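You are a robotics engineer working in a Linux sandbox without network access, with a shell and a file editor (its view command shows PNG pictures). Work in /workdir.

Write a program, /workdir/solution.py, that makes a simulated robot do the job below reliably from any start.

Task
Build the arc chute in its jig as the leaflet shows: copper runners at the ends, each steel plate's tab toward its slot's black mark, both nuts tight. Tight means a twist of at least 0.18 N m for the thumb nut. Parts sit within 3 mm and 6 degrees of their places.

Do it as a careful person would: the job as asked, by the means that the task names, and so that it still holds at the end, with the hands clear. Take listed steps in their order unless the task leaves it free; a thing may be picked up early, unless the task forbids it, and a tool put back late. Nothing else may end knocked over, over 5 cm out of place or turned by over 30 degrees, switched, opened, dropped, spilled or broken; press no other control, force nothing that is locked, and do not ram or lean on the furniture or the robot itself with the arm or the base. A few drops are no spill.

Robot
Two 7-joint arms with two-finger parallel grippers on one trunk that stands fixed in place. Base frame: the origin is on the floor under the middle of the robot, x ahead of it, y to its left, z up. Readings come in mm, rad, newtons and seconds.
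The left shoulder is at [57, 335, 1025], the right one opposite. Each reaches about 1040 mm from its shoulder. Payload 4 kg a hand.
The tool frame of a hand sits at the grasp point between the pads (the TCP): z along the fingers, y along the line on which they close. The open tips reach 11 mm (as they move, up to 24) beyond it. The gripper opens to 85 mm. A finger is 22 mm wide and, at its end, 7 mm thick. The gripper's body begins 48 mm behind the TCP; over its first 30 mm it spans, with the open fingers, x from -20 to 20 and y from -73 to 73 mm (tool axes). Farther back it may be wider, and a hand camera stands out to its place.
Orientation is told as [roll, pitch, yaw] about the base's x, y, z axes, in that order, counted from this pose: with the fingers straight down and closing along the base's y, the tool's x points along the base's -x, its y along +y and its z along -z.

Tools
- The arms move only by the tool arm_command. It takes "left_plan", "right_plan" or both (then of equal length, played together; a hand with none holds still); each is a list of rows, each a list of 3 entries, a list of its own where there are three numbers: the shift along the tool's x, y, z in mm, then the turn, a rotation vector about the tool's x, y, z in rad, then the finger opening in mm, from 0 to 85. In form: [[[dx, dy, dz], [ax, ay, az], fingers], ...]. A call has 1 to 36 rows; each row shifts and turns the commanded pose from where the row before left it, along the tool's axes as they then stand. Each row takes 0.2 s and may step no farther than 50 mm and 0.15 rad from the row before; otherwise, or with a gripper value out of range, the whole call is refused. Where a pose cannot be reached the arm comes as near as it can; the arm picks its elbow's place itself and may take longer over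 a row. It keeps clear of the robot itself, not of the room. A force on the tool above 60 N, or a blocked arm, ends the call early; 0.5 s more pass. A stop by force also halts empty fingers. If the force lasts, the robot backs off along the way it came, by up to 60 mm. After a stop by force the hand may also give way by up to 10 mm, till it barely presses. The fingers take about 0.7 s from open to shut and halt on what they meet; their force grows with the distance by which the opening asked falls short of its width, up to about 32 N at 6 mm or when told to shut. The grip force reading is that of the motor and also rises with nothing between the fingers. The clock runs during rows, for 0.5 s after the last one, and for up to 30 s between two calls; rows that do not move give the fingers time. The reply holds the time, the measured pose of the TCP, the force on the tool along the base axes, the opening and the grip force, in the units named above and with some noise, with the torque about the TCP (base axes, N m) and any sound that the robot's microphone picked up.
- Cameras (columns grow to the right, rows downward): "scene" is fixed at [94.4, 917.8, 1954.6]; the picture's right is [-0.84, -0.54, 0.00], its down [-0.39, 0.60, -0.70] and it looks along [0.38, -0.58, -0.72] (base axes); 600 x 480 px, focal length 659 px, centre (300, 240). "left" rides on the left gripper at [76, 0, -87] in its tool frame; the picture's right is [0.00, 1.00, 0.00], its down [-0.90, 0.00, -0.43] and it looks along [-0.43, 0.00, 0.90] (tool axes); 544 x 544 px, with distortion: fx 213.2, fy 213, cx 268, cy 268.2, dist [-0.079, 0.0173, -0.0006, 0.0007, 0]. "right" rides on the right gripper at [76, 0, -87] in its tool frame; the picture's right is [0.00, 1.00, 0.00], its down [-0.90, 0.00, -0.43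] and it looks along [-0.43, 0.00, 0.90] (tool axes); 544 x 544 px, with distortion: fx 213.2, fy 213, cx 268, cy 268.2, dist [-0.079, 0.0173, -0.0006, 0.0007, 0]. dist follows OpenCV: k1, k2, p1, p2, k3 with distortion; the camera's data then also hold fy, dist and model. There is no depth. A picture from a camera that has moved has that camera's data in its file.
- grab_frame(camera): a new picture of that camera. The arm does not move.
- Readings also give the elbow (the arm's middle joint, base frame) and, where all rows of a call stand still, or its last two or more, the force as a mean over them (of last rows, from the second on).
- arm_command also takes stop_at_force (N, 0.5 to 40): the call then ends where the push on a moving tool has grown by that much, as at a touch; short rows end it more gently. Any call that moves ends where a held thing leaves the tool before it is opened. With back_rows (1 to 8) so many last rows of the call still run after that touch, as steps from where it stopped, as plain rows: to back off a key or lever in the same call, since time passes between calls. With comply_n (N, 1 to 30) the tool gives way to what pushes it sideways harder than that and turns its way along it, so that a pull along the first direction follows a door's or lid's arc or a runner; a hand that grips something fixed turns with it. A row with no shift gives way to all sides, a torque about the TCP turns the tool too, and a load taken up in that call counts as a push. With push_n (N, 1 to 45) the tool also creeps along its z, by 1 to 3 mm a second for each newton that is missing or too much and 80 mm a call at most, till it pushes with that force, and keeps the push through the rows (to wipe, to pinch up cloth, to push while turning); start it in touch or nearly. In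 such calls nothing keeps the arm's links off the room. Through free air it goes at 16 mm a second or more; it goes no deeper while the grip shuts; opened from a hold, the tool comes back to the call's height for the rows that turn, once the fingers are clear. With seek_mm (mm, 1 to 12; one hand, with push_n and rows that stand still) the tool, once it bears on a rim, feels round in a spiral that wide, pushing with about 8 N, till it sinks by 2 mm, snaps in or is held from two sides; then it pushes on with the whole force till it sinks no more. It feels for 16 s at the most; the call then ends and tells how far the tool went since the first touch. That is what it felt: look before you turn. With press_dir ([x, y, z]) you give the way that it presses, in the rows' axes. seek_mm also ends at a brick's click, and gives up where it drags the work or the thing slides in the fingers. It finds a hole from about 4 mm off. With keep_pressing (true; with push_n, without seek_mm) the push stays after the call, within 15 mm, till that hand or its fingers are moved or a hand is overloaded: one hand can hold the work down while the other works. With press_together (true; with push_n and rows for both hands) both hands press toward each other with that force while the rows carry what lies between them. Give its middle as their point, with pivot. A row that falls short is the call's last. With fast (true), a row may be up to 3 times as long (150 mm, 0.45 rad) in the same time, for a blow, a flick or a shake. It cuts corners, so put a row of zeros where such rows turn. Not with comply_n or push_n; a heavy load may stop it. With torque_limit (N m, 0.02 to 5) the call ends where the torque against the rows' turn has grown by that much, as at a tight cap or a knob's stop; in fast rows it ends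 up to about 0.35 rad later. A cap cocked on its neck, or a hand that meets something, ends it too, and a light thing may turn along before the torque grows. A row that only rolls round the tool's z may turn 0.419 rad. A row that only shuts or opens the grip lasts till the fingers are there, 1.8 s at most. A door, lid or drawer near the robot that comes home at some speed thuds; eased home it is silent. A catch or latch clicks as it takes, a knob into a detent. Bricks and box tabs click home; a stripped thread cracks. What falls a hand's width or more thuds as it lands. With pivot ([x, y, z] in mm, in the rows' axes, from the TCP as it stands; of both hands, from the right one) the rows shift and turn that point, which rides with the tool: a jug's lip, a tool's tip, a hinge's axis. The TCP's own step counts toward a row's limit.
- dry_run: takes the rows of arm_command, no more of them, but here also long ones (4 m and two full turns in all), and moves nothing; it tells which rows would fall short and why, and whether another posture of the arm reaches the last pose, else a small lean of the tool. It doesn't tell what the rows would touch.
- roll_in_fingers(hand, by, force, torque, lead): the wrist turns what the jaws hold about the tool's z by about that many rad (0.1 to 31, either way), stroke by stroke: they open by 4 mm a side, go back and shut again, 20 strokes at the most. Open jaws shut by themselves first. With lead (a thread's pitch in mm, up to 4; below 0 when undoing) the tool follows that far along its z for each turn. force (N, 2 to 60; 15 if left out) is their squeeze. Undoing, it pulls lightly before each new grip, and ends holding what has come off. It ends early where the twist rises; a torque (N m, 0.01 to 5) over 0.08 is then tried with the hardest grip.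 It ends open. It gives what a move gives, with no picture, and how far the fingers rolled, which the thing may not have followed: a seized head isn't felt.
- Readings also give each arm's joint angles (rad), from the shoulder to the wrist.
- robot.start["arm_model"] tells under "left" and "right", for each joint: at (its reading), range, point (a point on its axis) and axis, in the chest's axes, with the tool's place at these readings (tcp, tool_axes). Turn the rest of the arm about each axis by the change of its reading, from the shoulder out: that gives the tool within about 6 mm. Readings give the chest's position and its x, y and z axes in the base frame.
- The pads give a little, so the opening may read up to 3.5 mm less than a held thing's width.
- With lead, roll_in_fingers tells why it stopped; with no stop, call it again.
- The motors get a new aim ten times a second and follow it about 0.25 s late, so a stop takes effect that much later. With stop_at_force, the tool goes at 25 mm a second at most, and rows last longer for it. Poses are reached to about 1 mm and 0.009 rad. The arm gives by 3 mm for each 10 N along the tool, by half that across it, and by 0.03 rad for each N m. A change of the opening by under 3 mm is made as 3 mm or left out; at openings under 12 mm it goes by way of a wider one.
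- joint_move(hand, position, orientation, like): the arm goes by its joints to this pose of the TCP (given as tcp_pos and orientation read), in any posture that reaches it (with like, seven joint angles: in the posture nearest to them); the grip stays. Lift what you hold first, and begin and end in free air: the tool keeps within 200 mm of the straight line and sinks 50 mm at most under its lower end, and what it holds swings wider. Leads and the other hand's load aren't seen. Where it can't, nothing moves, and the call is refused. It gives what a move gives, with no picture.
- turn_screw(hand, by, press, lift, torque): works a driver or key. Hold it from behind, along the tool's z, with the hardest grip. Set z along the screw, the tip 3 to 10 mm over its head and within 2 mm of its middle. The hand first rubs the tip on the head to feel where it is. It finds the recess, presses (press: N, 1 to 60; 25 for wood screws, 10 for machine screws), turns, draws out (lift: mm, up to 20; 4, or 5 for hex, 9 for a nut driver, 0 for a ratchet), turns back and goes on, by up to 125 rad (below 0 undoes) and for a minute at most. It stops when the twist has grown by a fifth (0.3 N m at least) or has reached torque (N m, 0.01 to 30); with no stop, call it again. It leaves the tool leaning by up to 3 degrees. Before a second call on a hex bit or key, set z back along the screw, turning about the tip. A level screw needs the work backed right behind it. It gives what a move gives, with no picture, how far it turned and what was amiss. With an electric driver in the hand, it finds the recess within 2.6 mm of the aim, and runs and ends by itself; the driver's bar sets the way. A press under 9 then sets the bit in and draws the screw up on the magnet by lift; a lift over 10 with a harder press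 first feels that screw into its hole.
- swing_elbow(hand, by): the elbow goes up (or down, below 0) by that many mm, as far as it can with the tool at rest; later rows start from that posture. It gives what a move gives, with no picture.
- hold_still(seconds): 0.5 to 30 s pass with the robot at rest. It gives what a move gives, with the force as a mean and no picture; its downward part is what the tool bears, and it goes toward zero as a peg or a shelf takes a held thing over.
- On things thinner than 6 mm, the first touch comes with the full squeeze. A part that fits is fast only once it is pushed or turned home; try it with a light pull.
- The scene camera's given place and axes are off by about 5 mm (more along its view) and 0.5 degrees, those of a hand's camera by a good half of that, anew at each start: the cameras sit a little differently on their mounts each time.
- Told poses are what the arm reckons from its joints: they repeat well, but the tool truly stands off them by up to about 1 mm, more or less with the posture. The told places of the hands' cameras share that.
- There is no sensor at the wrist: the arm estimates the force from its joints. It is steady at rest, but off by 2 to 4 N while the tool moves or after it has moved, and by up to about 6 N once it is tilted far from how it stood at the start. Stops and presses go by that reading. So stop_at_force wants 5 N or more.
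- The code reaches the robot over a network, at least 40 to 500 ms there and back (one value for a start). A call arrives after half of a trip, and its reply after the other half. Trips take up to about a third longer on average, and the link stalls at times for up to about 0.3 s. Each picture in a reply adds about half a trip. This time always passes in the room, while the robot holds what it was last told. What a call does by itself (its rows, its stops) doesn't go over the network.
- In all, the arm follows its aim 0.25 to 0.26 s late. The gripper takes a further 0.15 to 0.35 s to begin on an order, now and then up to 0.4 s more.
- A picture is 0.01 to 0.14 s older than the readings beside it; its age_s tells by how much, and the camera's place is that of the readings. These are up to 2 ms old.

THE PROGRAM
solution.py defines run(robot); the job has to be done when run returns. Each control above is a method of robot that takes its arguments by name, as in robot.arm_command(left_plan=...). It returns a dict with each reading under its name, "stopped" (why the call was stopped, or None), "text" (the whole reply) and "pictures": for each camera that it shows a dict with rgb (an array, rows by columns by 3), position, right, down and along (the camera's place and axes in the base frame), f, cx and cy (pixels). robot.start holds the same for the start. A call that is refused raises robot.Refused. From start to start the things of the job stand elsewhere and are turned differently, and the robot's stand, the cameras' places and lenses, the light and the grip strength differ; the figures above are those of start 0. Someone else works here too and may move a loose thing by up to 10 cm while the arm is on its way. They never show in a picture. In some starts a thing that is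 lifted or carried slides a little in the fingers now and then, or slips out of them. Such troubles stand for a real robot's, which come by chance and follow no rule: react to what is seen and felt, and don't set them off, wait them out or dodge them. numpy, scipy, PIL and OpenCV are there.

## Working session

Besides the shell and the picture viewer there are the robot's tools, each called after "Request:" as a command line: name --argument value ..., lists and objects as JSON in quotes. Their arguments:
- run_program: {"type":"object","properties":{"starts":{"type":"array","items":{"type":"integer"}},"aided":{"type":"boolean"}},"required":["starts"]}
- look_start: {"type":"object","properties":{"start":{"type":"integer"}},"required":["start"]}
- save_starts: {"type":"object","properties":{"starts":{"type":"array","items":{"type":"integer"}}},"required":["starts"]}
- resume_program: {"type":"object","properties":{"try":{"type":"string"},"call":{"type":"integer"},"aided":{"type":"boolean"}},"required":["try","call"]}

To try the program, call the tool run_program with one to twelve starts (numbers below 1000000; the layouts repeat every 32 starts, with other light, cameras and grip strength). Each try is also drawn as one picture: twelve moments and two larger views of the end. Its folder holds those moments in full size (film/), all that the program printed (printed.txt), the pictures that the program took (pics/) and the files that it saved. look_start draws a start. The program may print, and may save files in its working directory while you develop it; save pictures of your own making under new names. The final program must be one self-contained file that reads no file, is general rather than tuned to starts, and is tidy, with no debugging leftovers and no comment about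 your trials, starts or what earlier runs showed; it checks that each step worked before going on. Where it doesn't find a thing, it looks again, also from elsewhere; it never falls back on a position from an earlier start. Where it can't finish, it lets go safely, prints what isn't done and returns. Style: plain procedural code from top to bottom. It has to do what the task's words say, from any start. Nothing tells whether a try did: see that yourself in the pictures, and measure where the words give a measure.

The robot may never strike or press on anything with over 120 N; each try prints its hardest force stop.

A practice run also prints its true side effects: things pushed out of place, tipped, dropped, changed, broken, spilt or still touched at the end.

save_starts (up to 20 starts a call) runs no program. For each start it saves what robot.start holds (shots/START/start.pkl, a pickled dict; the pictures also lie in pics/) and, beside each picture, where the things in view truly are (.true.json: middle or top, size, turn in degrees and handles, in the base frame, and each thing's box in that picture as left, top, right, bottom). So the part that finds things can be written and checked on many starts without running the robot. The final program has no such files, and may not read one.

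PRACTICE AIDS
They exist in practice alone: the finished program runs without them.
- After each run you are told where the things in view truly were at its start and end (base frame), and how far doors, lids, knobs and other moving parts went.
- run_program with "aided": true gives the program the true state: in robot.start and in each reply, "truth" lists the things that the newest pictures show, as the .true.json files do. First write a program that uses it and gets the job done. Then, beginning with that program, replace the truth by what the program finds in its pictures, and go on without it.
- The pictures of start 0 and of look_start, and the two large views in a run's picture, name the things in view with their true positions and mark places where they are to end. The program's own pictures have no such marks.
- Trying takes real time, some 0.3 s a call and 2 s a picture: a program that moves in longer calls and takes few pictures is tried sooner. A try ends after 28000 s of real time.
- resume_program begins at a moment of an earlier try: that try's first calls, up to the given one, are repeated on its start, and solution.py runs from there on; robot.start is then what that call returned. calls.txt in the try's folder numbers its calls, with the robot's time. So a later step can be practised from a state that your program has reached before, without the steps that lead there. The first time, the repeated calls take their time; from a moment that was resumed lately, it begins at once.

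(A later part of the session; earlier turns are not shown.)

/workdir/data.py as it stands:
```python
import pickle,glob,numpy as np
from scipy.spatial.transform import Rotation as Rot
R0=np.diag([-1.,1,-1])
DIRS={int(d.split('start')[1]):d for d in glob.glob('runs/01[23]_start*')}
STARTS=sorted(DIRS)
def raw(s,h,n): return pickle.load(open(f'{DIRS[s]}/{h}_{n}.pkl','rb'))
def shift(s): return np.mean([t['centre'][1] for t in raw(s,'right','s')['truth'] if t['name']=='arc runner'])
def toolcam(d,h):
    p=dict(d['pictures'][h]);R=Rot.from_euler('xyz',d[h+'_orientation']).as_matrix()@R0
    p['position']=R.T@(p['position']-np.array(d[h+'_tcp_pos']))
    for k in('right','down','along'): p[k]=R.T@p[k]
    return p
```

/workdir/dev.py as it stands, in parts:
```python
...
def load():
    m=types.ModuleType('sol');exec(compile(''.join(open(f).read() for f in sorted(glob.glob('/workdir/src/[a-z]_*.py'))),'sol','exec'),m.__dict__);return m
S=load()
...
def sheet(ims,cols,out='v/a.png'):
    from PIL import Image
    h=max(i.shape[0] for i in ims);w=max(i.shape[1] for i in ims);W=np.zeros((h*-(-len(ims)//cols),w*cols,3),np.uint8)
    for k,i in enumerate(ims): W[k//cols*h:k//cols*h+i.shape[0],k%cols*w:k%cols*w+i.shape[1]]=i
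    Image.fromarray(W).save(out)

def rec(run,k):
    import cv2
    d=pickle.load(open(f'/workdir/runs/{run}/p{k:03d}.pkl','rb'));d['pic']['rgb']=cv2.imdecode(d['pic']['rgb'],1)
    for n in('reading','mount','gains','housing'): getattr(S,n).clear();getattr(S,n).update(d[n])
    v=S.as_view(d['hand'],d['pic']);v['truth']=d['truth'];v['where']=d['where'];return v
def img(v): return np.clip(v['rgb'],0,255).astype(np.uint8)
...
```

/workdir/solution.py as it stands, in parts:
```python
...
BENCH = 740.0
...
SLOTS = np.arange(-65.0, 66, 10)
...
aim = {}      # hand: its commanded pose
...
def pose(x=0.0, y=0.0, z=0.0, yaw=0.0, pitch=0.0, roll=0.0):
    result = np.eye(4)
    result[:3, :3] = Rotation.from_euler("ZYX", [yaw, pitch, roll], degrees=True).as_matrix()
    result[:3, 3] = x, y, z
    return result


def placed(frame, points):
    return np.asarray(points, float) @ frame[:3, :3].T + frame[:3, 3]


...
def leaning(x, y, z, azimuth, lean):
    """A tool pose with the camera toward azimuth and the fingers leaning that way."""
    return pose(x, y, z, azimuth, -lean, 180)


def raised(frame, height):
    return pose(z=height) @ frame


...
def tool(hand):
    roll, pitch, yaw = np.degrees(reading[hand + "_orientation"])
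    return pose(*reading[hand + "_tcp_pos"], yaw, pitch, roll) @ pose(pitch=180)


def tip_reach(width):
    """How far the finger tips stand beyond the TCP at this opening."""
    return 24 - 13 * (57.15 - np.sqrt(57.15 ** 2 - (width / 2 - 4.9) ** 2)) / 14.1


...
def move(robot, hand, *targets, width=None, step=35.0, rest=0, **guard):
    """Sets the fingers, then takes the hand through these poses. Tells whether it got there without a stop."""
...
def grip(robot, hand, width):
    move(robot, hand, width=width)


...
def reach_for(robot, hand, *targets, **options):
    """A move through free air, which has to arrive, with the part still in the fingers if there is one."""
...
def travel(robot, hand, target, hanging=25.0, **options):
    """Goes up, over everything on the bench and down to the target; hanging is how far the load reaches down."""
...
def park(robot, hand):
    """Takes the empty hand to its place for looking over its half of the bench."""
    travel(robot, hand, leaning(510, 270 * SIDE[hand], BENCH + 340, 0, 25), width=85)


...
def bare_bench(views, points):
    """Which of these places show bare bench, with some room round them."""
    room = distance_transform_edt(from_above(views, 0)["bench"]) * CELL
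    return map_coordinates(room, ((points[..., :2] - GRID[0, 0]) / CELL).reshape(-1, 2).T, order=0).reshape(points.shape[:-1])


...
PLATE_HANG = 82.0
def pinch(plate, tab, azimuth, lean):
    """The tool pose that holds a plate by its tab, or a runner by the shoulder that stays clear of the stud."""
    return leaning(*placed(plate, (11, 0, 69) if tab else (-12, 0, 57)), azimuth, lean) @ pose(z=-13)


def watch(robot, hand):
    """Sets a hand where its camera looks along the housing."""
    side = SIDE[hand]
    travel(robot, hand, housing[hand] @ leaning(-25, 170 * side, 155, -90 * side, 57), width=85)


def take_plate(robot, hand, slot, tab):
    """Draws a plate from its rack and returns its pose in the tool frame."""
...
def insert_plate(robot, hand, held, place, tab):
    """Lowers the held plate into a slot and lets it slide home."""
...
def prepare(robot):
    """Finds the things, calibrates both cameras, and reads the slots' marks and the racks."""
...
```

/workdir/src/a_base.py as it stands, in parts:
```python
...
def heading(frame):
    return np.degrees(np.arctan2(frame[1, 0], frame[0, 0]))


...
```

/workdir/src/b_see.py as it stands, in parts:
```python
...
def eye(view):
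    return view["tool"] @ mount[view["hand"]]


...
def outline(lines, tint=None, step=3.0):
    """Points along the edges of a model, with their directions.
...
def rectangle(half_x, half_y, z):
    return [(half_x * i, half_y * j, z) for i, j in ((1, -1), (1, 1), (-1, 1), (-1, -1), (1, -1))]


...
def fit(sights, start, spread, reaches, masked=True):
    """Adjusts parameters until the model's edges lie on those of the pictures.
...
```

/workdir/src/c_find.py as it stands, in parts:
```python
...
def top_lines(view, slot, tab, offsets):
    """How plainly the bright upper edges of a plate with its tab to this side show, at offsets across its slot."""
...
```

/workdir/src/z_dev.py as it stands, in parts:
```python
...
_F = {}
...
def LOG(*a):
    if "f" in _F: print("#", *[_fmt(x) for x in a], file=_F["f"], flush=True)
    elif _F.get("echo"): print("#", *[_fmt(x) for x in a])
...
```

View /workdir/v/a.png

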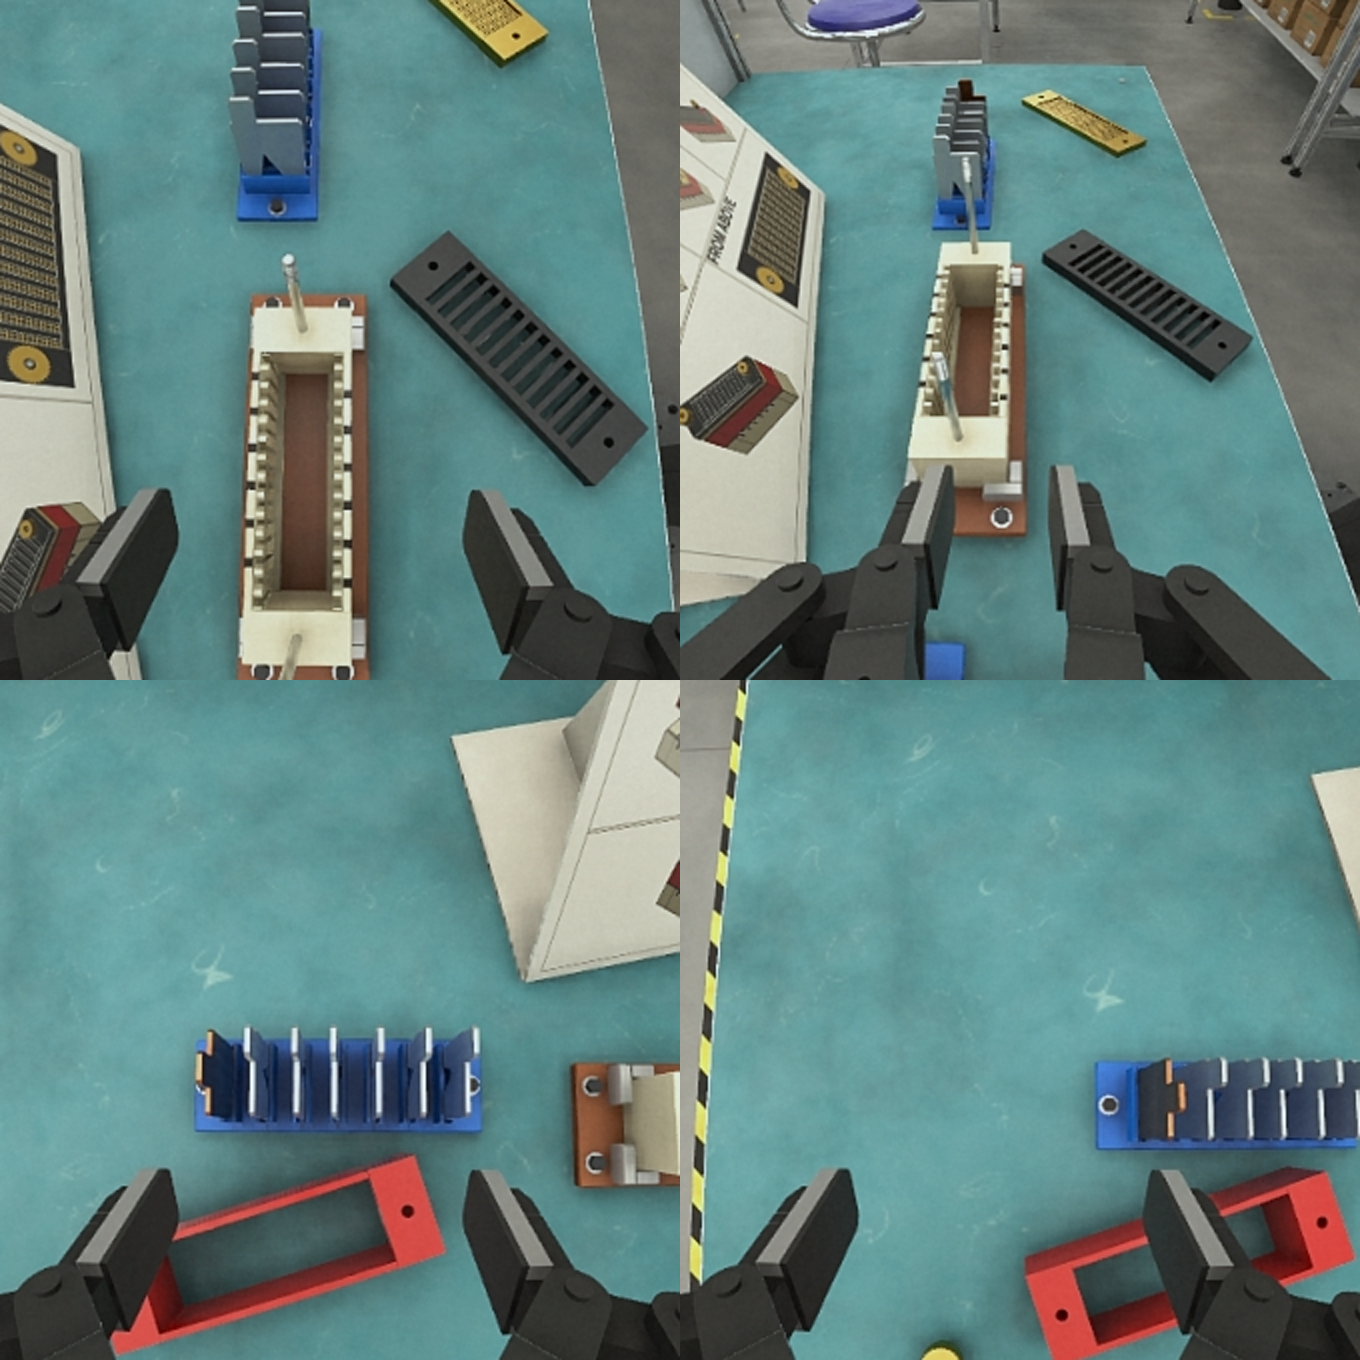

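```bash
cd /workdir; python3 - <<'E'
from dev import *
import glob,pickle
for run in ('017_start1','017_start17','017_start20','017_start29','017_start30','016_start0'):
    seen=set()
    for f in sorted(glob.glob(f'runs/{run}/p*.pkl')):
        d=pickle.load(open(f,'rb'))
        for t in d['truth'] or []:
            if ('plate' in t['name'] or 'runner' in t['name']) and t.get('tilt',0)>12:
                k=tuple(round(c/10) for c in t['centre'])
                if k not in seen: seen.add(k); print(run,f[-8:],t)
print([t for t in d['truth'] if 'plate' not in t['name']])
E
sed -n 1,40p kin.py
```

```text
017_start1 p012.pkl {'name': 'arc runner', 'centre': [753.0, -110.0, 741.0], 'size': [2.0, 44.0, 78.0], 'yaw': 175.0, 'tilt': 90, 'foot_top_z': [740.0, 742.0]}
017_start17 p016.pkl {'name': 'splitter plate', 'centre': [623.0, 88.0, 741.0], 'size': [2.0, 44.0, 78.0], 'yaw': 134.0, 'tilt': 90, 'foot_top_z': [740.0, 742.0]}
017_start17 p023.pkl {'name': 'splitter plate', 'centre': [724.0, -85.0, 802.0], 'size': [2.0, 44.0, 78.0], 'yaw': 90.0, 'tilt': 50, 'foot_top_z': [760.0, 844.0]}
017_start17 p034.pkl {'name': 'splitter plate', 'centre': [724.0, -86.0, 802.0], 'size': [2.0, 44.0, 78.0], 'yaw': 91.0, 'tilt': 51, 'foot_top_z': [760.0, 843.0]}
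017_start20 p018.pkl {'name': 'splitter plate', 'centre': [652.0, 185.0, 741.0], 'size': [2.0, 44.0, 78.0], 'yaw': -100.0, 'tilt': 90, 'foot_top_z': [740.0, 742.0]}
017_start29 p030.pkl {'name': 'splitter plate', 'centre': [732.0, -141.0, 751.0], 'size': [2.0, 44.0, 78.0], 'yaw': -90.0, 'tilt': 74, 'foot_top_z': [739.0, 763.0]}
017_start30 p024.pkl {'name': 'splitter plate', 'centre': [587.0, 340.0, 768.0], 'size': [2.0, 44.0, 78.0], 'yaw': -6.0, 'tilt': 122, 'foot_top_z': [738.0, 798.0]}
017_start30 p047.pkl {'name': 'splitter plate', 'centre': [582.0, 322.0, 741.0], 'size': [2.0, 44.0, 78.0], 'yaw': -161.0, 'tilt': 90, 'foot_top_z': [740.0, 742.0]}
016_start0 p026.pkl {'name': 'splitter plate', 'centre': [806.0, 323.0, 764.0], 'size': [2.0, 44.0, 78.0], 'yaw': -90.0, 'tilt': 96, 'foot_top_z': [738.0, 790.0]}
[{'name': 'arc runner', 'centre': [725.0, 64.0, 791.0], 'size': [2.0, 44.0, 78.0], 'yaw': -90.0, 'tilt': 0, 'foot_top_z': [752.0, 830.0]}, {'name': 'arc runner', 'centre': [725.0, -65.0, 791.0], 'size': [2.0, 44.0, 78.0], 'yaw': -90.0, 'tilt': 0, 'foot_top_z': [752.0, 830.0]}, {'name': 'chute hood', 'centre': [726.0, 0.0, 812.0], 'size': [192.0, 56.0, 39.0], 'yaw': 90.0, 'tilt': 0, 'foot_top_z': [793.0, 832.0]}, {'name': 'flame filter', 'centre': [724.0, 0.0, 836.0], 'size': [192.0, 52.0, 8.0], 'yaw': -90.0, 'tilt': 0, 'foot_top_z': [832.0, 840.0]}]
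import numpy as np, pickle
from scipy.spatial.transform import Rotation as Rot
R0=np.diag([-1.,1,-1])
def rv(v): return Rot.from_rotvec(v).as_matrix()
def tool(yaw,tilt,az=0):
    # yaw of the hand, then lean the fingers forward (toward azimuth az) by tilt; degrees
    ax=np.array([np.sin(np.radians(az)),-np.cos(np.radians(az)),0])
    return rv(ax*np.radians(tilt))@rv([0,0,np.radians(yaw)])@R0
def eul(R): return Rot.from_matrix(R@R0).as_euler('xyz')
def fk(m,q,chest=np.array([0,0,1024.8])):
    R=np.eye(3);t=np.zeros(3);P=[];A=[]
    for i in range(7):
        a=np.array(m['axis'][i]);a=a/np.linalg.norm(a);p=np.array(m['point'][i])
        P.append(R@p+t+chest);A.append(R@a)
        Ri=rv(a*(q[i]-m['at'][i]))
        t=t+R@(p-Ri@p);R=R@Ri
    return R@np.array(m['tcp'])+t+chest,R@np.array(m['tool_axes']).T,np.array(P),np.array(A)
def ik(m,p,R,q0,it=100):
    q=np.array(q0,float);lo,hi=np.array(m['range']).T
    for _ in range(it):
        pp,RR,P,A=fk(m,q)
        e=np.r_[(p-pp)/300,Rot.from_matrix(R@RR.T).as_rotvec()]
        if np.linalg.norm(e)<1e-4: return q,True
        J=np.vstack([np.cross(A,pp-P).T/300,A.T])
        dq=J.T@np.linalg.solve(J@J.T+1e-4*np.eye(6),e)
        dq*=min(1,0.3/np.abs(dq).max())
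        q=np.clip(q+dq,lo,hi)
    return q,False
M=pickle.load(open('/workdir/shots/0/start.pkl','rb'))['arm_model']
if __name__=='__main__':
    np.set_printoptions(precision=2,suppress=True,linewidth=150)
    print(fk(M['left'],[0.293, 0.644, 0.463, 0.976, -0.271, 1.574, -3.058])[:2])
    print(fk(M['right'],[0.298, 0.651, 0.464, 0.962, -0.271, 1.583, -3.065])[:2])
    for h,s in(('left',1),('right',-1)):
      for p,y,t in [((750,280,840),180,20),((750,0,870),180,20),((750,0,870),180,30),((750,0,870),0,20),((750,-60,870),180,30),((764,280,840),180,0),((750,280,840),0,20),((620,280,840),90,0)]:
        for j3 in(-.6,0,.6):
          for j7 in ((0,) if y else (-2.9,2.9)):
            q,ok=ik(M[h],np.array(p)*[1,s,1],tool(y,t),[0.2,0.9,j3,0.9,0,1.2,j7])
            print(h,p,y,t,ok,q,fk(M[h],q)[2][3])
```

```bash
cd /workdir; mkdir -p tests; cat > mk.sh <<'E'
#!/bin/bash
# dev build with a test body that replaces run()
cd /workdir; cat src/[a-y]_*.py tests/$1.py src/z_dev.py > solution.py; python3 -c "import solution"
E
chmod +x mk.sh; cat > tests/edge.py <<'E'

def truth_flat(robot, hand, near):
    r = robot.grab_frame(camera=hand)
    ts = [t for t in r["truth"] if t["size"][0] == 2 and t["tilt"] > 30]
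    t = min(ts, key=lambda t: norm(np.array(t["centre"][:2]) - near[:2]))
    LOG("truth", t)
    return t

def run(robot):
    stock, marks, views = prepare(robot)
    hand, other = "left", "right"
    side = 1
    park(robot, other)
    places = np.array([(x, y, BENCH) for x in range(560, 680, 10) for y in range(-100, 500, 10)])
    place = places[np.argmax(bare_bench(views, places))]
    LOG("place", place, bare_bench(views, places).max())
    for n, (slot, tab) in enumerate(stock[hand][1:5]):
        try:
            held = take_plate(robot, hand, slot, tab)
            stand = pose(*(place + [0, 35, 0]), 0, 0, 15)
            travel(robot, hand, raised(stand, 20) @ inv(held), PLATE_HANG)
            reach_for(robot, hand, raised(stand, 1) @ inv(held))
            grip(robot, hand, 50)
            reach_for(robot, hand, raised(aim[hand], 60))
            travel(robot, hand, leaning(place[0] - 20, place[1], BENCH + 150, 0, 25), width=85)
            t = truth_flat(robot, hand, place)
            c = np.array(t["centre"], float)
            if n == 2:
                p = leaning(c[0], c[1], BENCH + 2 + tip_reach(14), -90, 0)
                travel(robot, hand, raised(p, 10), width=14)
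                move(robot, hand, raised(p, -4), step=1.5, stop_at_force=6)
                move(robot, hand, aim[hand] @ pose(30, 0, 0, 40), step=5, push_n=6)
                LOG("dragged", tool(hand))
                reach_for(robot, hand, raised(aim[hand], 120))
                truth_flat(robot, hand, place)
                move(robot, hand, raised(p @ pose(30, 0, 0, 40), 6))
                move(robot, hand, raised(p @ pose(30, 0, 0, 40), -4), step=1.5, stop_at_force=6)
                move(robot, hand, aim[hand] @ inv(pose(30, 0, 0, 40)), step=5)
                LOG("dragged", tool(hand))
                reach_for(robot, hand, raised(aim[hand], 120))
                t = truth_flat(robot, hand, place)
                c = np.array(t["centre"], float)
            lean = (0, 25, 12, 35)[n]
            plate = pose(c[0], c[1] + 39, BENCH + 1, 0, 0, 90)
            hold = leaning(c[0], c[1] + 10, BENCH + 11 * np.sin(np.radians(lean)), -90, lean) @ pose(z=-tip_reach(54))
            travel(robot, hand, raised(hold, 10), width=54)
            move(robot, hand, raised(hold, -4), step=1.5, stop_at_force=6)
            LOG("touch", tool(hand)[2, 3] - hold[2, 3])
            grip(robot, hand, 0)
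            held = inv(tool(hand)) @ plate
            reach_for(robot, hand, raised(aim[hand], 30), step=10)
            meet = pose(place[0], place[1] + 20, BENCH + 60, 0, 0, 45)
            reach_for(robot, hand, raised(meet, 10) @ inv(held))
            reach_for(robot, hand, meet @ inv(held))
            take_b = meet @ pinch(pose(), 1, 0, 30)
            travel(robot, other, take_b @ pose(z=-70), width=30)
            r = robot.grab_frame(camera=other); LOG("truth", [t for t in r["truth"] if t["size"][0] == 2 and t["tilt"] > 30], placed(meet, (0, 0, 39)))
            reach_for(robot, other, take_b, step=10)
            grip(robot, other, 0)
            held = inv(tool(other)) @ meet
            grip(robot, hand, 60)
            reach_for(robot, hand, aim[hand] @ pose(z=-80))
            park(robot, hand)
            reach_for(robot, other, pose(*place[:2], BENCH + 70) @ inv(held))
            watch(robot, hand)
            insert_plate(robot, other, held, SLOTS[2 + n], 1)
            park(robot, other)
        except Lost:
            LOG("LOST")
            grip(robot, hand, 30); grip(robot, other, 30)
            park(robot, hand); park(robot, other)
E
./mk.sh edge
```

```text
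(no output)
```

Request:
run_program --starts '[8,12]' --aided true

```text
start 8: the program ran to its end; ended at 420 s after 170 calls; force stops 0; side effects: none; picture: runs/018_start8/film.png
truly, at the start (base frame, mm): arc runner middle [750.0, 345.0, 784.0], turned -90.0 degrees; splitter plate middle [750.0, 323.0, 784.0], turned -90.0 degrees; splitter plate middle [750.0, 301.0, 784.0], turned -90.0 degrees; splitter plate middle [750.0, 281.0, 784.0], turned -90.0 degrees; splitter plate middle [750.0, 259.0, 784.0], turned -90.0 degrees; splitter plate middle [750.0, 237.0, 784.0], turned -90.0 degrees; splitter plate middle [750.0, 215.0, 784.0], turned -90.0 degrees; splitter plate middle [750.0, -213.0, 784.0], turned -90.0 degrees; splitter plate middle [750.0, -235.0, 784.0], turned -90.0 degrees; splitter plate middle [750.0, -257.0, 784.0], turned -90.0 degrees; splitter plate middle [750.0, -281.0, 784.0], turned -90.0 degrees; splitter plate middle [750.0, -301.0, 784.0], turned -90.0 degrees; splitter plate middle [750.0, -325.0, 784.0], turned -90.0 degrees; arc runner middle [750.0, -345.0, 784.0], turned -90.0 degrees; chute hood middle [651.0, 320.0, 759.0], turned -72.0 degrees; flame filter middle [608.0, -430.0, 744.0], turned -52.0 degrees
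truly, at the end (base frame, mm): arc runner middle [750.0, 345.0, 784.0], turned -90.0 degrees; splitter plate middle [750.0, 324.0, 784.0], turned -90.0 degrees; splitter plate middle [582.0, 95.0, 741.0], turned -43.0 degrees; splitter plate middle [725.0, -26.0, 791.0], turned -90.0 degrees; splitter plate middle [725.0, -36.0, 791.0], turned -90.0 degrees; splitter plate middle [725.0, -46.0, 791.0], turned -90.0 degrees; splitter plate middle [750.0, 213.0, 784.0], turned -90.0 degrees; splitter plate middle [750.0, -213.0, 784.0], turned -90.0 degrees; splitter plate middle [750.0, -235.0, 784.0], turned -90.0 degrees; splitter plate middle [750.0, -257.0, 784.0], turned -90.0 degrees; splitter plate middle [750.0, -281.0, 784.0], turned -90.0 degrees; splitter plate middle [750.0, -301.0, 784.0], turned -90.0 degrees; splitter plate middle [750.0, -325.0, 784.0], turned -90.0 degrees; arc runner middle [750.0, -345.0, 784.0], turned -90.0 degrees; chute hood middle [651.0, 320.0, 759.0], turned -72.0 degrees; flame filter middle [608.0, -430.0, 744.0], turned -52.0 degrees

start 12: the program ran to its end; ended at 131 s after 53 calls; force stops 0; side effects: chute plate5 is still touched; picture: runs/018_start12/film.png
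truly, at the start (base frame, mm): arc runner middle [750.0, 295.0, 784.0], turned -90.0 degrees; splitter plate middle [750.0, 273.0, 784.0], turned -90.0 degrees; splitter plate middle [750.0, 251.0, 784.0], turned -90.0 degrees; splitter plate middle [750.0, 231.0, 784.0], turned -90.0 degrees; splitter plate middle [750.0, 209.0, 784.0], turned -90.0 degrees; splitter plate middle [750.0, 187.0, 784.0], turned -90.0 degrees; splitter plate middle [750.0, 165.0, 784.0], turned -90.0 degrees; splitter plate middle [750.0, -263.0, 784.0], turned -90.0 degrees; splitter plate middle [750.0, -285.0, 784.0], turned -90.0 degrees; splitter plate middle [750.0, -307.0, 784.0], turned -90.0 degrees; splitter plate middle [750.0, -331.0, 784.0], turned -90.0 degrees; splitter plate middle [750.0, -351.0, 784.0], turned -90.0 degrees; splitter plate middle [750.0, -375.0, 784.0], turned -90.0 degrees; arc runner middle [750.0, -395.0, 784.0], turned -90.0 degrees; chute hood middle [610.0, 221.0, 759.0], turned 84.0 degrees; flame filter middle [592.0, -328.0, 744.0], turned 134.0 degrees
truly, at the end (base frame, mm): arc runner middle [750.0, 295.0, 784.0], turned -90.0 degrees; splitter plate middle [750.0, 273.0, 784.0], turned -90.0 degrees; splitter plate middle [750.0, 251.0, 784.0], turned -90.0 degrees; splitter plate middle [750.0, 231.0, 784.0], turned -90.0 degrees; splitter plate middle [750.0, 209.0, 784.0], turned -90.0 degrees; splitter plate middle [650.0, 453.0, 827.0], turned -90.0 degrees; splitter plate middle [750.0, 163.0, 784.0], turned -90.0 degrees; splitter plate middle [750.0, -263.0, 784.0], turned -90.0 degrees; splitter plate middle [750.0, -285.0, 784.0], turned -90.0 degrees; splitter plate middle [750.0, -307.0, 784.0], turned -90.0 degrees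; splitter plate middle [750.0, -331.0, 784.0], turned -90.0 degrees; splitter plate middle [750.0, -351.0, 784.0], turned -90.0 degrees; splitter plate middle [750.0, -375.0, 784.0], turned -90.0 degrees; arc runner middle [750.0, -395.0, 784.0], turned -90.0 degrees; chute hood middle [610.0, 221.0, 759.0], turned 84.0 degrees; flame filter middle [592.0, -328.0, 744.0], turned 134.0 degrees
start, *(way if far else []), end, target, **options)
    ~~~~~~~~~^^^^^^^^^^^^^^^^^^^^^^^^^^^^^^^^^^^^^^^^^^^^^^^^^^^^^^^^^^^^^^^^^^^
  File "solution.py", line 447, in reach_for
    raise Unfinished(f"the {hand} arm fell short of its aim")
<run_path>.Unfinished: the left arm fell short of its aim
```

```bash
cd /workdir; sed -n '/# place/,$p' runs/018_start8/log.txt | grep -v "take_plate\|park\|watch" | sed -e "s/'size.*78.0\], //" -e 's/ Tz.*  *\(STOP\)/ \1/' -e 's/ Tz .*//' | cut -c1-150 | awk '/^#|STOP|grip/' | head -70; tail -22 runs/018_start12/log.txt | head -8 | cut -c1-200
```

```text
# place [580.00 90.00 740.00] 97.50
35 t97 l grip <585.4 105.1 818.2 | -8.5 -28.8 -162.8> w 50.5 F [1.1, 1.3, -0.6]
# truth {'name': 'splitter plate', 'centre': [582.0, 83.0, 741.0], 'yaw': -45.0, 'tilt': 90, 'foot_top_z': [740.0, 742.0]}
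40 t110 l  <582.1 92.7 760.1 | -90.1 -0.1 -180.0> w 54.5 F [1.3, 1.1, -0.6] STOP stopped in row 10 (left hand): the force on the tool changed by as mu
# touch 0.20
41 t112 l grip <582.4 92.4 762.1 | -89.7 -0.1 -179.9> w 43.9 F [1.6, -1.1, 0.9]
# truth [{'name': 'splitter plate', 'centre': [581.0, 83.0, 828.0], 'yaw': -90.0, 'tilt': 45, 'foot_top_z': [799.0, 856.0]}] [580.00 82.42 827.58]
49 t129 r grip <584.0 53.7 856.5 | -22.1 -20.7 -130.8> w 2.3 F [3.5, 3.4, 2.7]
50 t130 l grip <581.2 104.4 835.4 | -89.1 -45.3 179.5> w 60.4 F [0.4, -1.3, -1.9]
# measure [0.00 0 0] 5.65 [0.85 -0.24 0.52] 0.85 <724.8 1.1 880.0 | 0.1 0.4 0.1>
60 t155 r insert_plate>grip <727.8 -45.0 848.9 | -0.1 -30.5 180.0> w 5.9 F [3.8, 2.1, 1.7]
# seated [-26.86 -47.97 -63.12 -56.19 6.21 4.99 -1.93 -26.48 -67.01 -75.91 -69.25 -51.69 -31.36]
70 t182 l grip <584.2 103.9 818.5 | -8.3 -28.7 -162.7> w 50.5 F [1.2, 2.0, -1.5]
# truth {'name': 'splitter plate', 'centre': [582.0, 82.0, 741.0], 'yaw': -45.0, 'tilt': 90, 'foot_top_z': [740.0, 742.0]}
75 t194 l  <582.0 100.3 762.9 | -90.4 -24.8 -179.9> w 54.5 F [0.2, -0.3, -0.8] STOP stopped in row 10 (left hand): the force on the tool changed by as
# touch 0.21
76 t196 l grip <581.6 100.6 764.5 | -90.4 -24.7 -179.9> w 43.9 F [-1.4, 0.1, 2.0]
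# truth [{'name': 'splitter plate', 'centre': [580.0, 82.0, 828.0], 'yaw': -90.0, 'tilt': 45, 'foot_top_z': [799.0, 856.0]}] [580.00 82.42 827.58]
84 t213 r grip <583.7 52.5 856.8 | -22.2 -20.6 -130.9> w 2.6 F [2.9, 1.6, 2.6]
85 t214 l grip <579.8 111.9 831.2 | -91.4 -69.9 -178.7> w 60.1 F [-1.9, -1.2, -3.2]
# measure [1.50 0 2] 5.49 [0.14 0.23 1.09] 0.80 <723.3 0.4 881.2 | -0.3 0.8 -0.0>
94 t239 r insert_plate>grip <728.6 -35.4 849.5 | -0.1 -30.9 -179.7> w 5.9 F [2.9, -0.3, 1.9]
# seated [-138.96 -143.27 -99.09 -75.55 -9.40 46.99 60.66 9.40 -51.78 -64.58 -57.94 -37.27 -14.35]
105 t266 l grip <584.8 103.7 817.9 | -8.6 -29.2 -163.1> w 50.2 F [1.5, 1.4, -1.0]
# truth {'name': 'splitter plate', 'centre': [582.0, 82.0, 741.0], 'yaw': 28.0, 'tilt': 90, 'foot_top_z': [740.0, 742.0]}
110 t279 l  <581.5 81.4 766.6 | -89.7 0.0 -180.0> w 14.5 F [0.7, 0.6, 0.5] STOP stopped in row 10 (left hand): the force on the tool changed by as muc
# dragged <583.8 53.9 766.7 | -129.9 0.2 -180.0>
# truth {'name': 'splitter plate', 'centre': [582.0, 81.0, 741.0], 'yaw': -49.0, 'tilt': 90, 'foot_top_z': [740.0, 742.0]}
116 t288 l  <581.7 52.1 766.5 | -129.9 -0.1 179.8> w 13.9 F [0.9, 0.1, -1.6] STOP stopped in row 7 (left hand): the force on the tool changed by as mu
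# dragged <581.7 81.8 767.0 | -90.1 -0.2 179.8>
# truth {'name': 'splitter plate', 'centre': [582.0, 81.0, 741.0], 'yaw': -50.0, 'tilt': 90, 'foot_top_z': [740.0, 742.0]}
121 t298 l  <582.2 95.3 762.0 | -90.0 -11.7 -179.9> w 54.5 F [0.2, -0.1, -1.0] STOP stopped in row 10 (left hand): the force on the tool changed by as
# touch 0.25
122 t300 l grip <582.2 95.1 763.7 | -90.0 -11.7 -179.9> w 43.9 F [-0.1, 0.9, 2.3]
# truth [{'name': 'splitter plate', 'centre': [581.0, 82.0, 827.0], 'yaw': -90.0, 'tilt': 45, 'foot_top_z': [799.0, 855.0]}] [580.00 82.42 827.58]
129 t316 r grip <584.4 53.9 856.0 | -22.2 -20.6 -131.0> w 2.3 F [1.7, 2.0, 4.0]
130 t318 l grip <580.3 108.3 833.1 | -90.2 -56.5 -179.7> w 60.1 F [-0.2, -0.2, -2.5]
# measure [0.00 0 0] 5.66 [-0.18 -0.03 0.36] 0.87 <723.6 -0.1 880.4 | 0.0 0.3 0.1>
139 t342 r insert_plate>grip <729.3 -25.6 848.5 | -0.3 -30.6 179.9> w 5.3 F [5.3, 2.4, 1.7]
# seated [-123.25 -117.91 -111.68 -54.95 26.55 54.05 35.67 -26.55 -60.49 -58.58 -31.17 -16.75 -4.29]
149 t368 l grip <584.4 104.5 818.2 | -8.4 -29.2 -162.7> w 50.2 F [2.1, 1.8, -1.8]
# truth {'name': 'splitter plate', 'centre': [582.0, 82.0, 741.0], 'yaw': 17.0, 'tilt': 90, 'foot_top_z': [740.0, 742.0]}
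154 t381 l  <581.7 104.0 763.0 | -90.0 -35.1 179.9> w 54.1 F [0.1, 0.5, -0.5] STOP stopped in row 10 (left hand): the force on the tool changed by as 
# touch 0.39
155 t383 l grip <582.3 103.9 764.4 | -90.0 -35.1 180.0> w 43.9 F [-0.8, -0.3, 1.5]
# truth [{'name': 'splitter plate', 'centre': [580.0, 78.0, 811.0], 'yaw': 92.0, 'tilt': 95, 'foot_top_z': [806.0, 816.0]}] [580.00 82.42 827.58]
162 t398 r grip <584.8 52.6 856.8 | -22.3 -20.9 -131.1> w 0.0 F [1.5, 1.9, 1.2]
163 t400 l grip <580.4 114.2 828.1 | -89.4 -79.8 179.3> w 60.1 F [-1.8, -0.6, -1.8]
# LOST
167 t411 l grip <509.9 270.2 1080.2 | 0.2 -25.0 179.8> w 30.0 F [1.0, 1.1, -1.2]
168 t412 r grip <584.7 89.7 891.4 | -0.1 -29.9 -179.9> w 30.0 F [3.3, 0.2, 1.1]
49 t124 r grip <654.8 422.8 856.9 | -22.2 -20.7 -130.6> w 2.3 F [3.8, 1.8, 1.7] Tz 0.22  
50 t125 l grip <649.8 475.0 834.8 | -89.8 -44.9 -179.9> w 60.5 F [1.0, -1.0, -1.8] Tz 0.03  
51 t126 l reach_for <650.5 531.2 890.7 | -89.8 -45.0 -179.8> w 60.1 F [1.1, -0.6, -1.2] Tz 0.04  
52 t130 l park>travel>reach_for <563.3 369.8 1015.4 | -33.8 -32.5 179.6> w 85.3 F [0.5, -0.5, -0.1] Tz -0.07  
53 t131 l park>travel>reach_for <560.3 366.7 1017.3 | -32.9 -32.1 179.6> w 85.3 F [1.2, -0.1, 0.2] Tz -0.05  
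# Traceback (most recent call last):
  File "solution.py", line 999, in run
    try: _run(_Rec(robot))
```

```bash
cd /workdir; for s in 1 8 9 12 17 19 20 26 29 30; do echo $s $(grep "^# stock" runs/017_start$s/log.txt | cut -d'[' -f1 | sed 's/# stock//; s/ 0.0 0.0//g; s/ -0.0 0.0//g; s/740.0 |//g'); done; grep -h "take_plate <.*STOP" runs/017_start*/log.txt | cut -c1-90; python3 - <<'E'
from dev import *
import cv2
ims=[]
for run,k in (('017_start2',5),('017_start5',5),('017_start19',5),('017_start30',10)):
    try: v=rec(run,k)
    except Exception as e: print(e); continue
    c=[t for t in v['truth'] if 'rack' in t['name']]; 
    if not ims: print([t['name'] for t in v['truth']][-8:])
    ims.append(cv2.resize(img(v)[150:310,165:375],None,fx=3.2,fy=3.2,interpolation=cv2.INTER_CUBIC))
sheet(ims,2)
E
```

```text
1 left <748.9 329.4 -0.1> <724.8 49.5 -0.1> right <748.8 -230.4 -0.1> <725.0 49.5 0.1>
8 left <748.6 280.3 -0.0> <725.2 0.2 0.0> right <748.5 -278.2 -0.1> <724.5 0.2 -0.1>
9 left <749.1 278.9 -0.2> <724.8 -1.5 -0.2> right <749.4 -279.0 0.0> <725.3 -0.3 -0.1>
12 left <749.2 229.8 0.0> <725.2 -50.2 -0.0> right <748.9 -330.5 -0.1> <724.9 -50.7 -0.2>
17 left <749.4 179.0 -0.7> <724.4 -100.9 -0.1> right <748.6 -380.6 -0.1> <724.9 -101.1 -0.1>
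19 left <750.9 279.3 -0.2> <726.6 -0.5 -0.1> right <748.9 -280.4 -0.4> <725.5 -1.3 -0.2>
20 left <750.2 281.2 -0.2> <726.0 0.7 -0.2> right <748.7 -279.4 0.1> <724.9 -0.7 -0.1>
26 left <749.1 280.0 -0.3> <725.2 -0.1 -0.1> right <748.5 -279.9 -0.0> <724.8 -0.2 0.0>
29 left <749.4 279.8 -0.3> <725.8 0.9 0.1> right <748.7 -277.8 0.0> <724.3 1.0 0.1>
30 left <750.1 279.0 -0.3> <725.4 -1.7 -0.2> right <748.8 -277.7 0.1> <724.8 -0.1 0.0>
198 t459 r fit_plates>take_plate <753.8 -302.6 842.4 | -0.5 -30.3 179.9> w 12.0 F [1.3, 0.
29 t79 r fit_plates>take_plate <730.7 -342.9 826.1 | 0.2 -30.1 180.0> w 12.0 F [-0.4, -0.2
30 t75 r fit_plates>take_plate <730.4 -343.3 825.1 | 0.4 -30.4 180.0> w 12.0 F [-2.5, -1.8
['splitter plate', 'splitter plate', 'splitter plate', 'splitter plate', 'splitter plate', 'arc runner', 'chute hood', 'flame filter']
```

View /workdir/v/a.png

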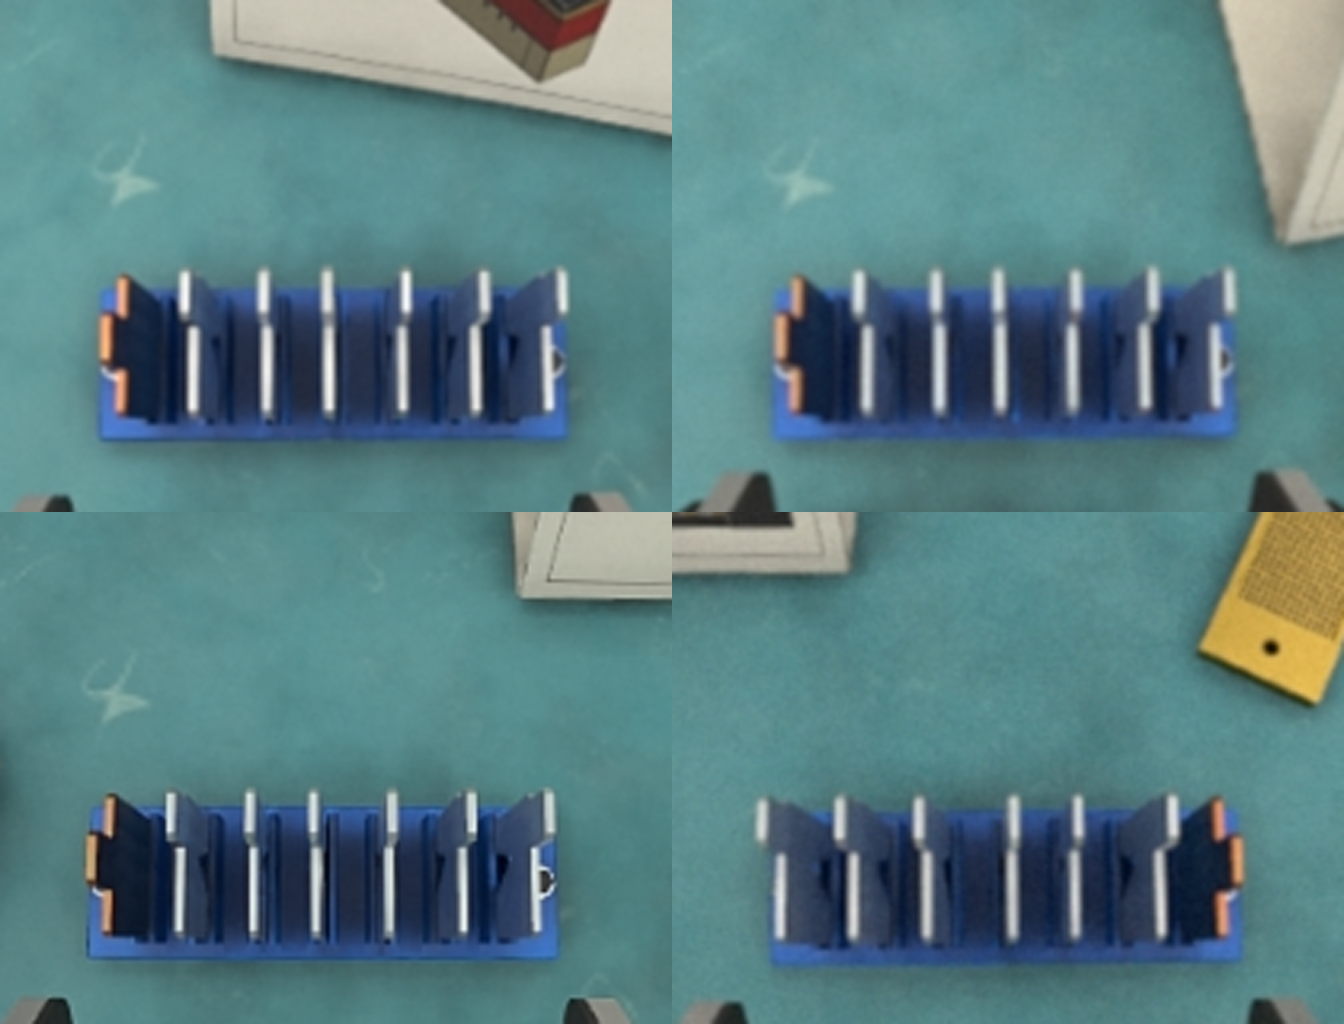

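```bash
cd /workdir; grep -h "left the tool" runs/017_start30/log.txt | head -1 | cut -c100-; cat > /tmp/t.py <<'E'
from dev import *
import re
S._F.pop('echo')
for s in (1,8,9,12,17,19,20,26,29,30):
  run=f'017_start{s}'
  for k,side in ((6,1),(11,-1)):
    v=rec(run,k); ys=[t['centre'][1] for t in v['truth'] if t['size'][0]==2 and side*t['centre'][1]>100]
    y0=round((np.mean(ys)-280*side)/50)*50+280*side
    out=[]
    for d in ((3,3,1.5),(-4,-4,-2)):
        rough=S.pose(750+d[0],y0+d[1],740,d[2]); cam=np.linalg.inv(S.eye(v))
        e=S.placed(np.linalg.inv(rough),S.eye(v)[:3,3])
        c=S.rectangle(29.5,92,5); lines=[]
        for a,b in zip(c,c[1:]):
            a,b=np.array(a),np.array(b); m=(a+b)[:2]/2
            facing=m@(e[:2]-m)>0
            if abs(m[1])>1 and not facing: continue
            lines.append([a*[1,1,not facing],b*[1,1,not facing]])
        ed=S.outline(lines,S.BLUE)
        val,sh=S.fit(lambda q:[(v,cam@rough@S.pose(q[0],q[1],0,q[2]),ed)],np.zeros(3),[20,20,10],(8,4,2))
        r=rough@S.pose(val[0],val[1],0,val[2]); out+=[r[0,3]-750,r[1,3]-y0,S.heading(r),sh]
    off=np.arange(-5,5.1,.25); o=[];st=[]
    for p in S.RACK_SLOTS:
        slot=r@S.pose(0,p,5); a=[S.top_lines(v,slot,t,off) for t in (-1,0,1)]; t=np.argmax([x.max() for x in a]); o.append(off[a[t].argmax()]); q=sorted(x.max() for x in a); st.append((q[2],q[1]))
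    print(s,side,np.round(out[:4],1),np.round(out[4:],1),np.round(o,1),np.min(st,0)[0].round(),np.max(st,0)[1].round())
E
PYTHONPATH=. python3 /tmp/t.py
```

```text
[2.1, 1.2, -0.9] Tz -0.21 thud STOP stopped in row 10 (left hand): the held thing left the tool; the commanded pose is now theTraceback (most recent call last):
  File "/tmp/t.py", line 1, in <module>
    from dev import *
  File "/workdir/dev.py", line 6, in <module>
    S=load()
  File "/workdir/dev.py", line 5, in load
    m=types.ModuleType('sol');exec(compile(''.join(open(f).read() for f in sorted(glob.glob('/workdir/src/[a-z]_*.py'))),'sol','exec'),m.__dict__);return m
                              ~~~~^^^^^^^^^^^^^^^^^^^^^^^^^^^^^^^^^^^^^^^^^^^^^^^^^^^^^^^^^^^^^^^^^^^^^^^^^^^^^^^^^^^^^^^^^^^^^^^^^^^^^^^^^^^^^^^^
  File "sol", line 7, in <module>
ModuleNotFoundError: No module named 'cv2'
```

```bash
cd /workdir; python3 - < /tmp/t.py
```

```text
1 1 [-1.  -0.9 -0.1  0.6] [-1.  -0.9 -0.1  0.6] [ 0.2  1.   1.   1.5 -2.8 -2.5 -2.2] 75.0 4.0
1 -1 [-1.1 -0.7  0.   0.6] [-1.1 -0.7  0.   0.6] [ 2.5 -1.5  3.  -1.8  2.8  2.8  3. ] 88.0 7.0
8 1 [-1.   0.7  0.1  0.6] [-1.   0.7  0.1  0.6] [ 1.2  1.8  1.2  1.8 -3.  -2.5 -2.2] 86.0 9.0
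8 -1 [-0.4  1.4  0.3  0.8] [-0.4  1.4  0.3  0.8] [ 1.5 -2.2  2.  -2.2  2.2  2.2  3.2] 70.0 0.0
9 1 [-0.9 -0.6 -0.1  0.6] [-0.9 -0.6 -0.1  0.6] [ 1.5  2.   2.   2.2 -2.2 -2.  -2.2] 72.0 7.0
9 -1 [-0.3 -0.6 -0.   0.6] [-0.3 -0.6 -0.   0.6] [ 2.5 -1.5  2.5 -1.5  2.8  2.8  3.2] 71.0 3.0
12 1 [-0.7  0.3 -0.2  0.6] [-0.3  0.3 -0.5  0.7] [ 0.8  1.5  1.8  1.8 -3.  -3.  -2. ] 68.0 1.0
12 -1 [-1.2 -0.6  0.   0.6] [-1.2 -0.6  0.   0.6] [ 2.8 -1.8  2.2 -1.8  2.2  2.2  3.2] 36.0 2.0
17 1 [-1.4 -0.7 -0.3  0.7] [-1.4 -0.7 -0.3  0.7] [ 1.5  2.   2.   2.  -2.2 -2.  -2. ] 53.0 4.0
17 -1 [-1.3 -1.  -0.   0.6] [-1.3 -1.  -0.   0.6] [ 2.5 -1.8  2.2 -2.   2.2  2.2  3. ] 44.0 1.0
19 1 [ 0.7  0.7 -0.1  0.6] [ 0.7  0.7 -0.1  0.6] [ 1.   0.8  0.8  1.  -3.2 -3.2 -3. ] 72.0 8.0
19 -1 [-1.  -0.7 -0.2  0.6] [-1.  -0.7 -0.2  0.6] [ 2.2 -2.   2.8 -1.5  3.   3.   3.2] 82.0 4.0
20 1 [ 0.2  1.5 -0.8  0.6] [ 0.2  1.5 -0.8  0.7] [ 1.   1.   1.   1.2 -3.5 -3.  -2.8] 75.0 1.0
20 -1 [-0.9 -0.3 -0.   0.6] [-0.9 -0.3 -0.   0.6] [ 2.2 -1.8  2.2 -2.   2.5  2.2  3. ] 53.0 2.0
26 1 [-0.9  0.3 -0.1  0.6] [-0.9  0.3 -0.1  0.6] [ 1.5  1.5  1.2  1.  -2.8 -3.  -2.5] 81.0 -1.0
26 -1 [-1.6 -0.2  0.2  0.6] [-1.6 -0.2  0.2  0.6] [ 2.5 -2.   2.8 -1.5  3.2  3.2  3. ] 79.0 9.0
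29 1 [-0.7  1.4 -0.1  0.6] [-0.7  1.3 -0.1  0.6] [ 0.5  0.8  0.8  1.  -3.8 -3.2 -2.5] 73.0 4.0
29 -1 [-1.2  1.4  0.   0.6] [-1.2  1.4  0.   0.6] [ 2.5 -2.   2.2 -2.   2.2  2.8  3.8] 46.0 7.0
30 1 [-0.1 -0.6 -0.3  0.6] [-0.  -0.6 -0.3  0.6] [ 1.2  1.8  2.   2.  -2.2 -1.8 -2. ] 67.0 9.0
30 -1 [-1.5  0.2  0.2  0.6] [-1.5  0.2  0.2  0.6] [ 2.2 -1.8  2.  -2.   2.5  2.5  2.8] 63.0 10.0
```

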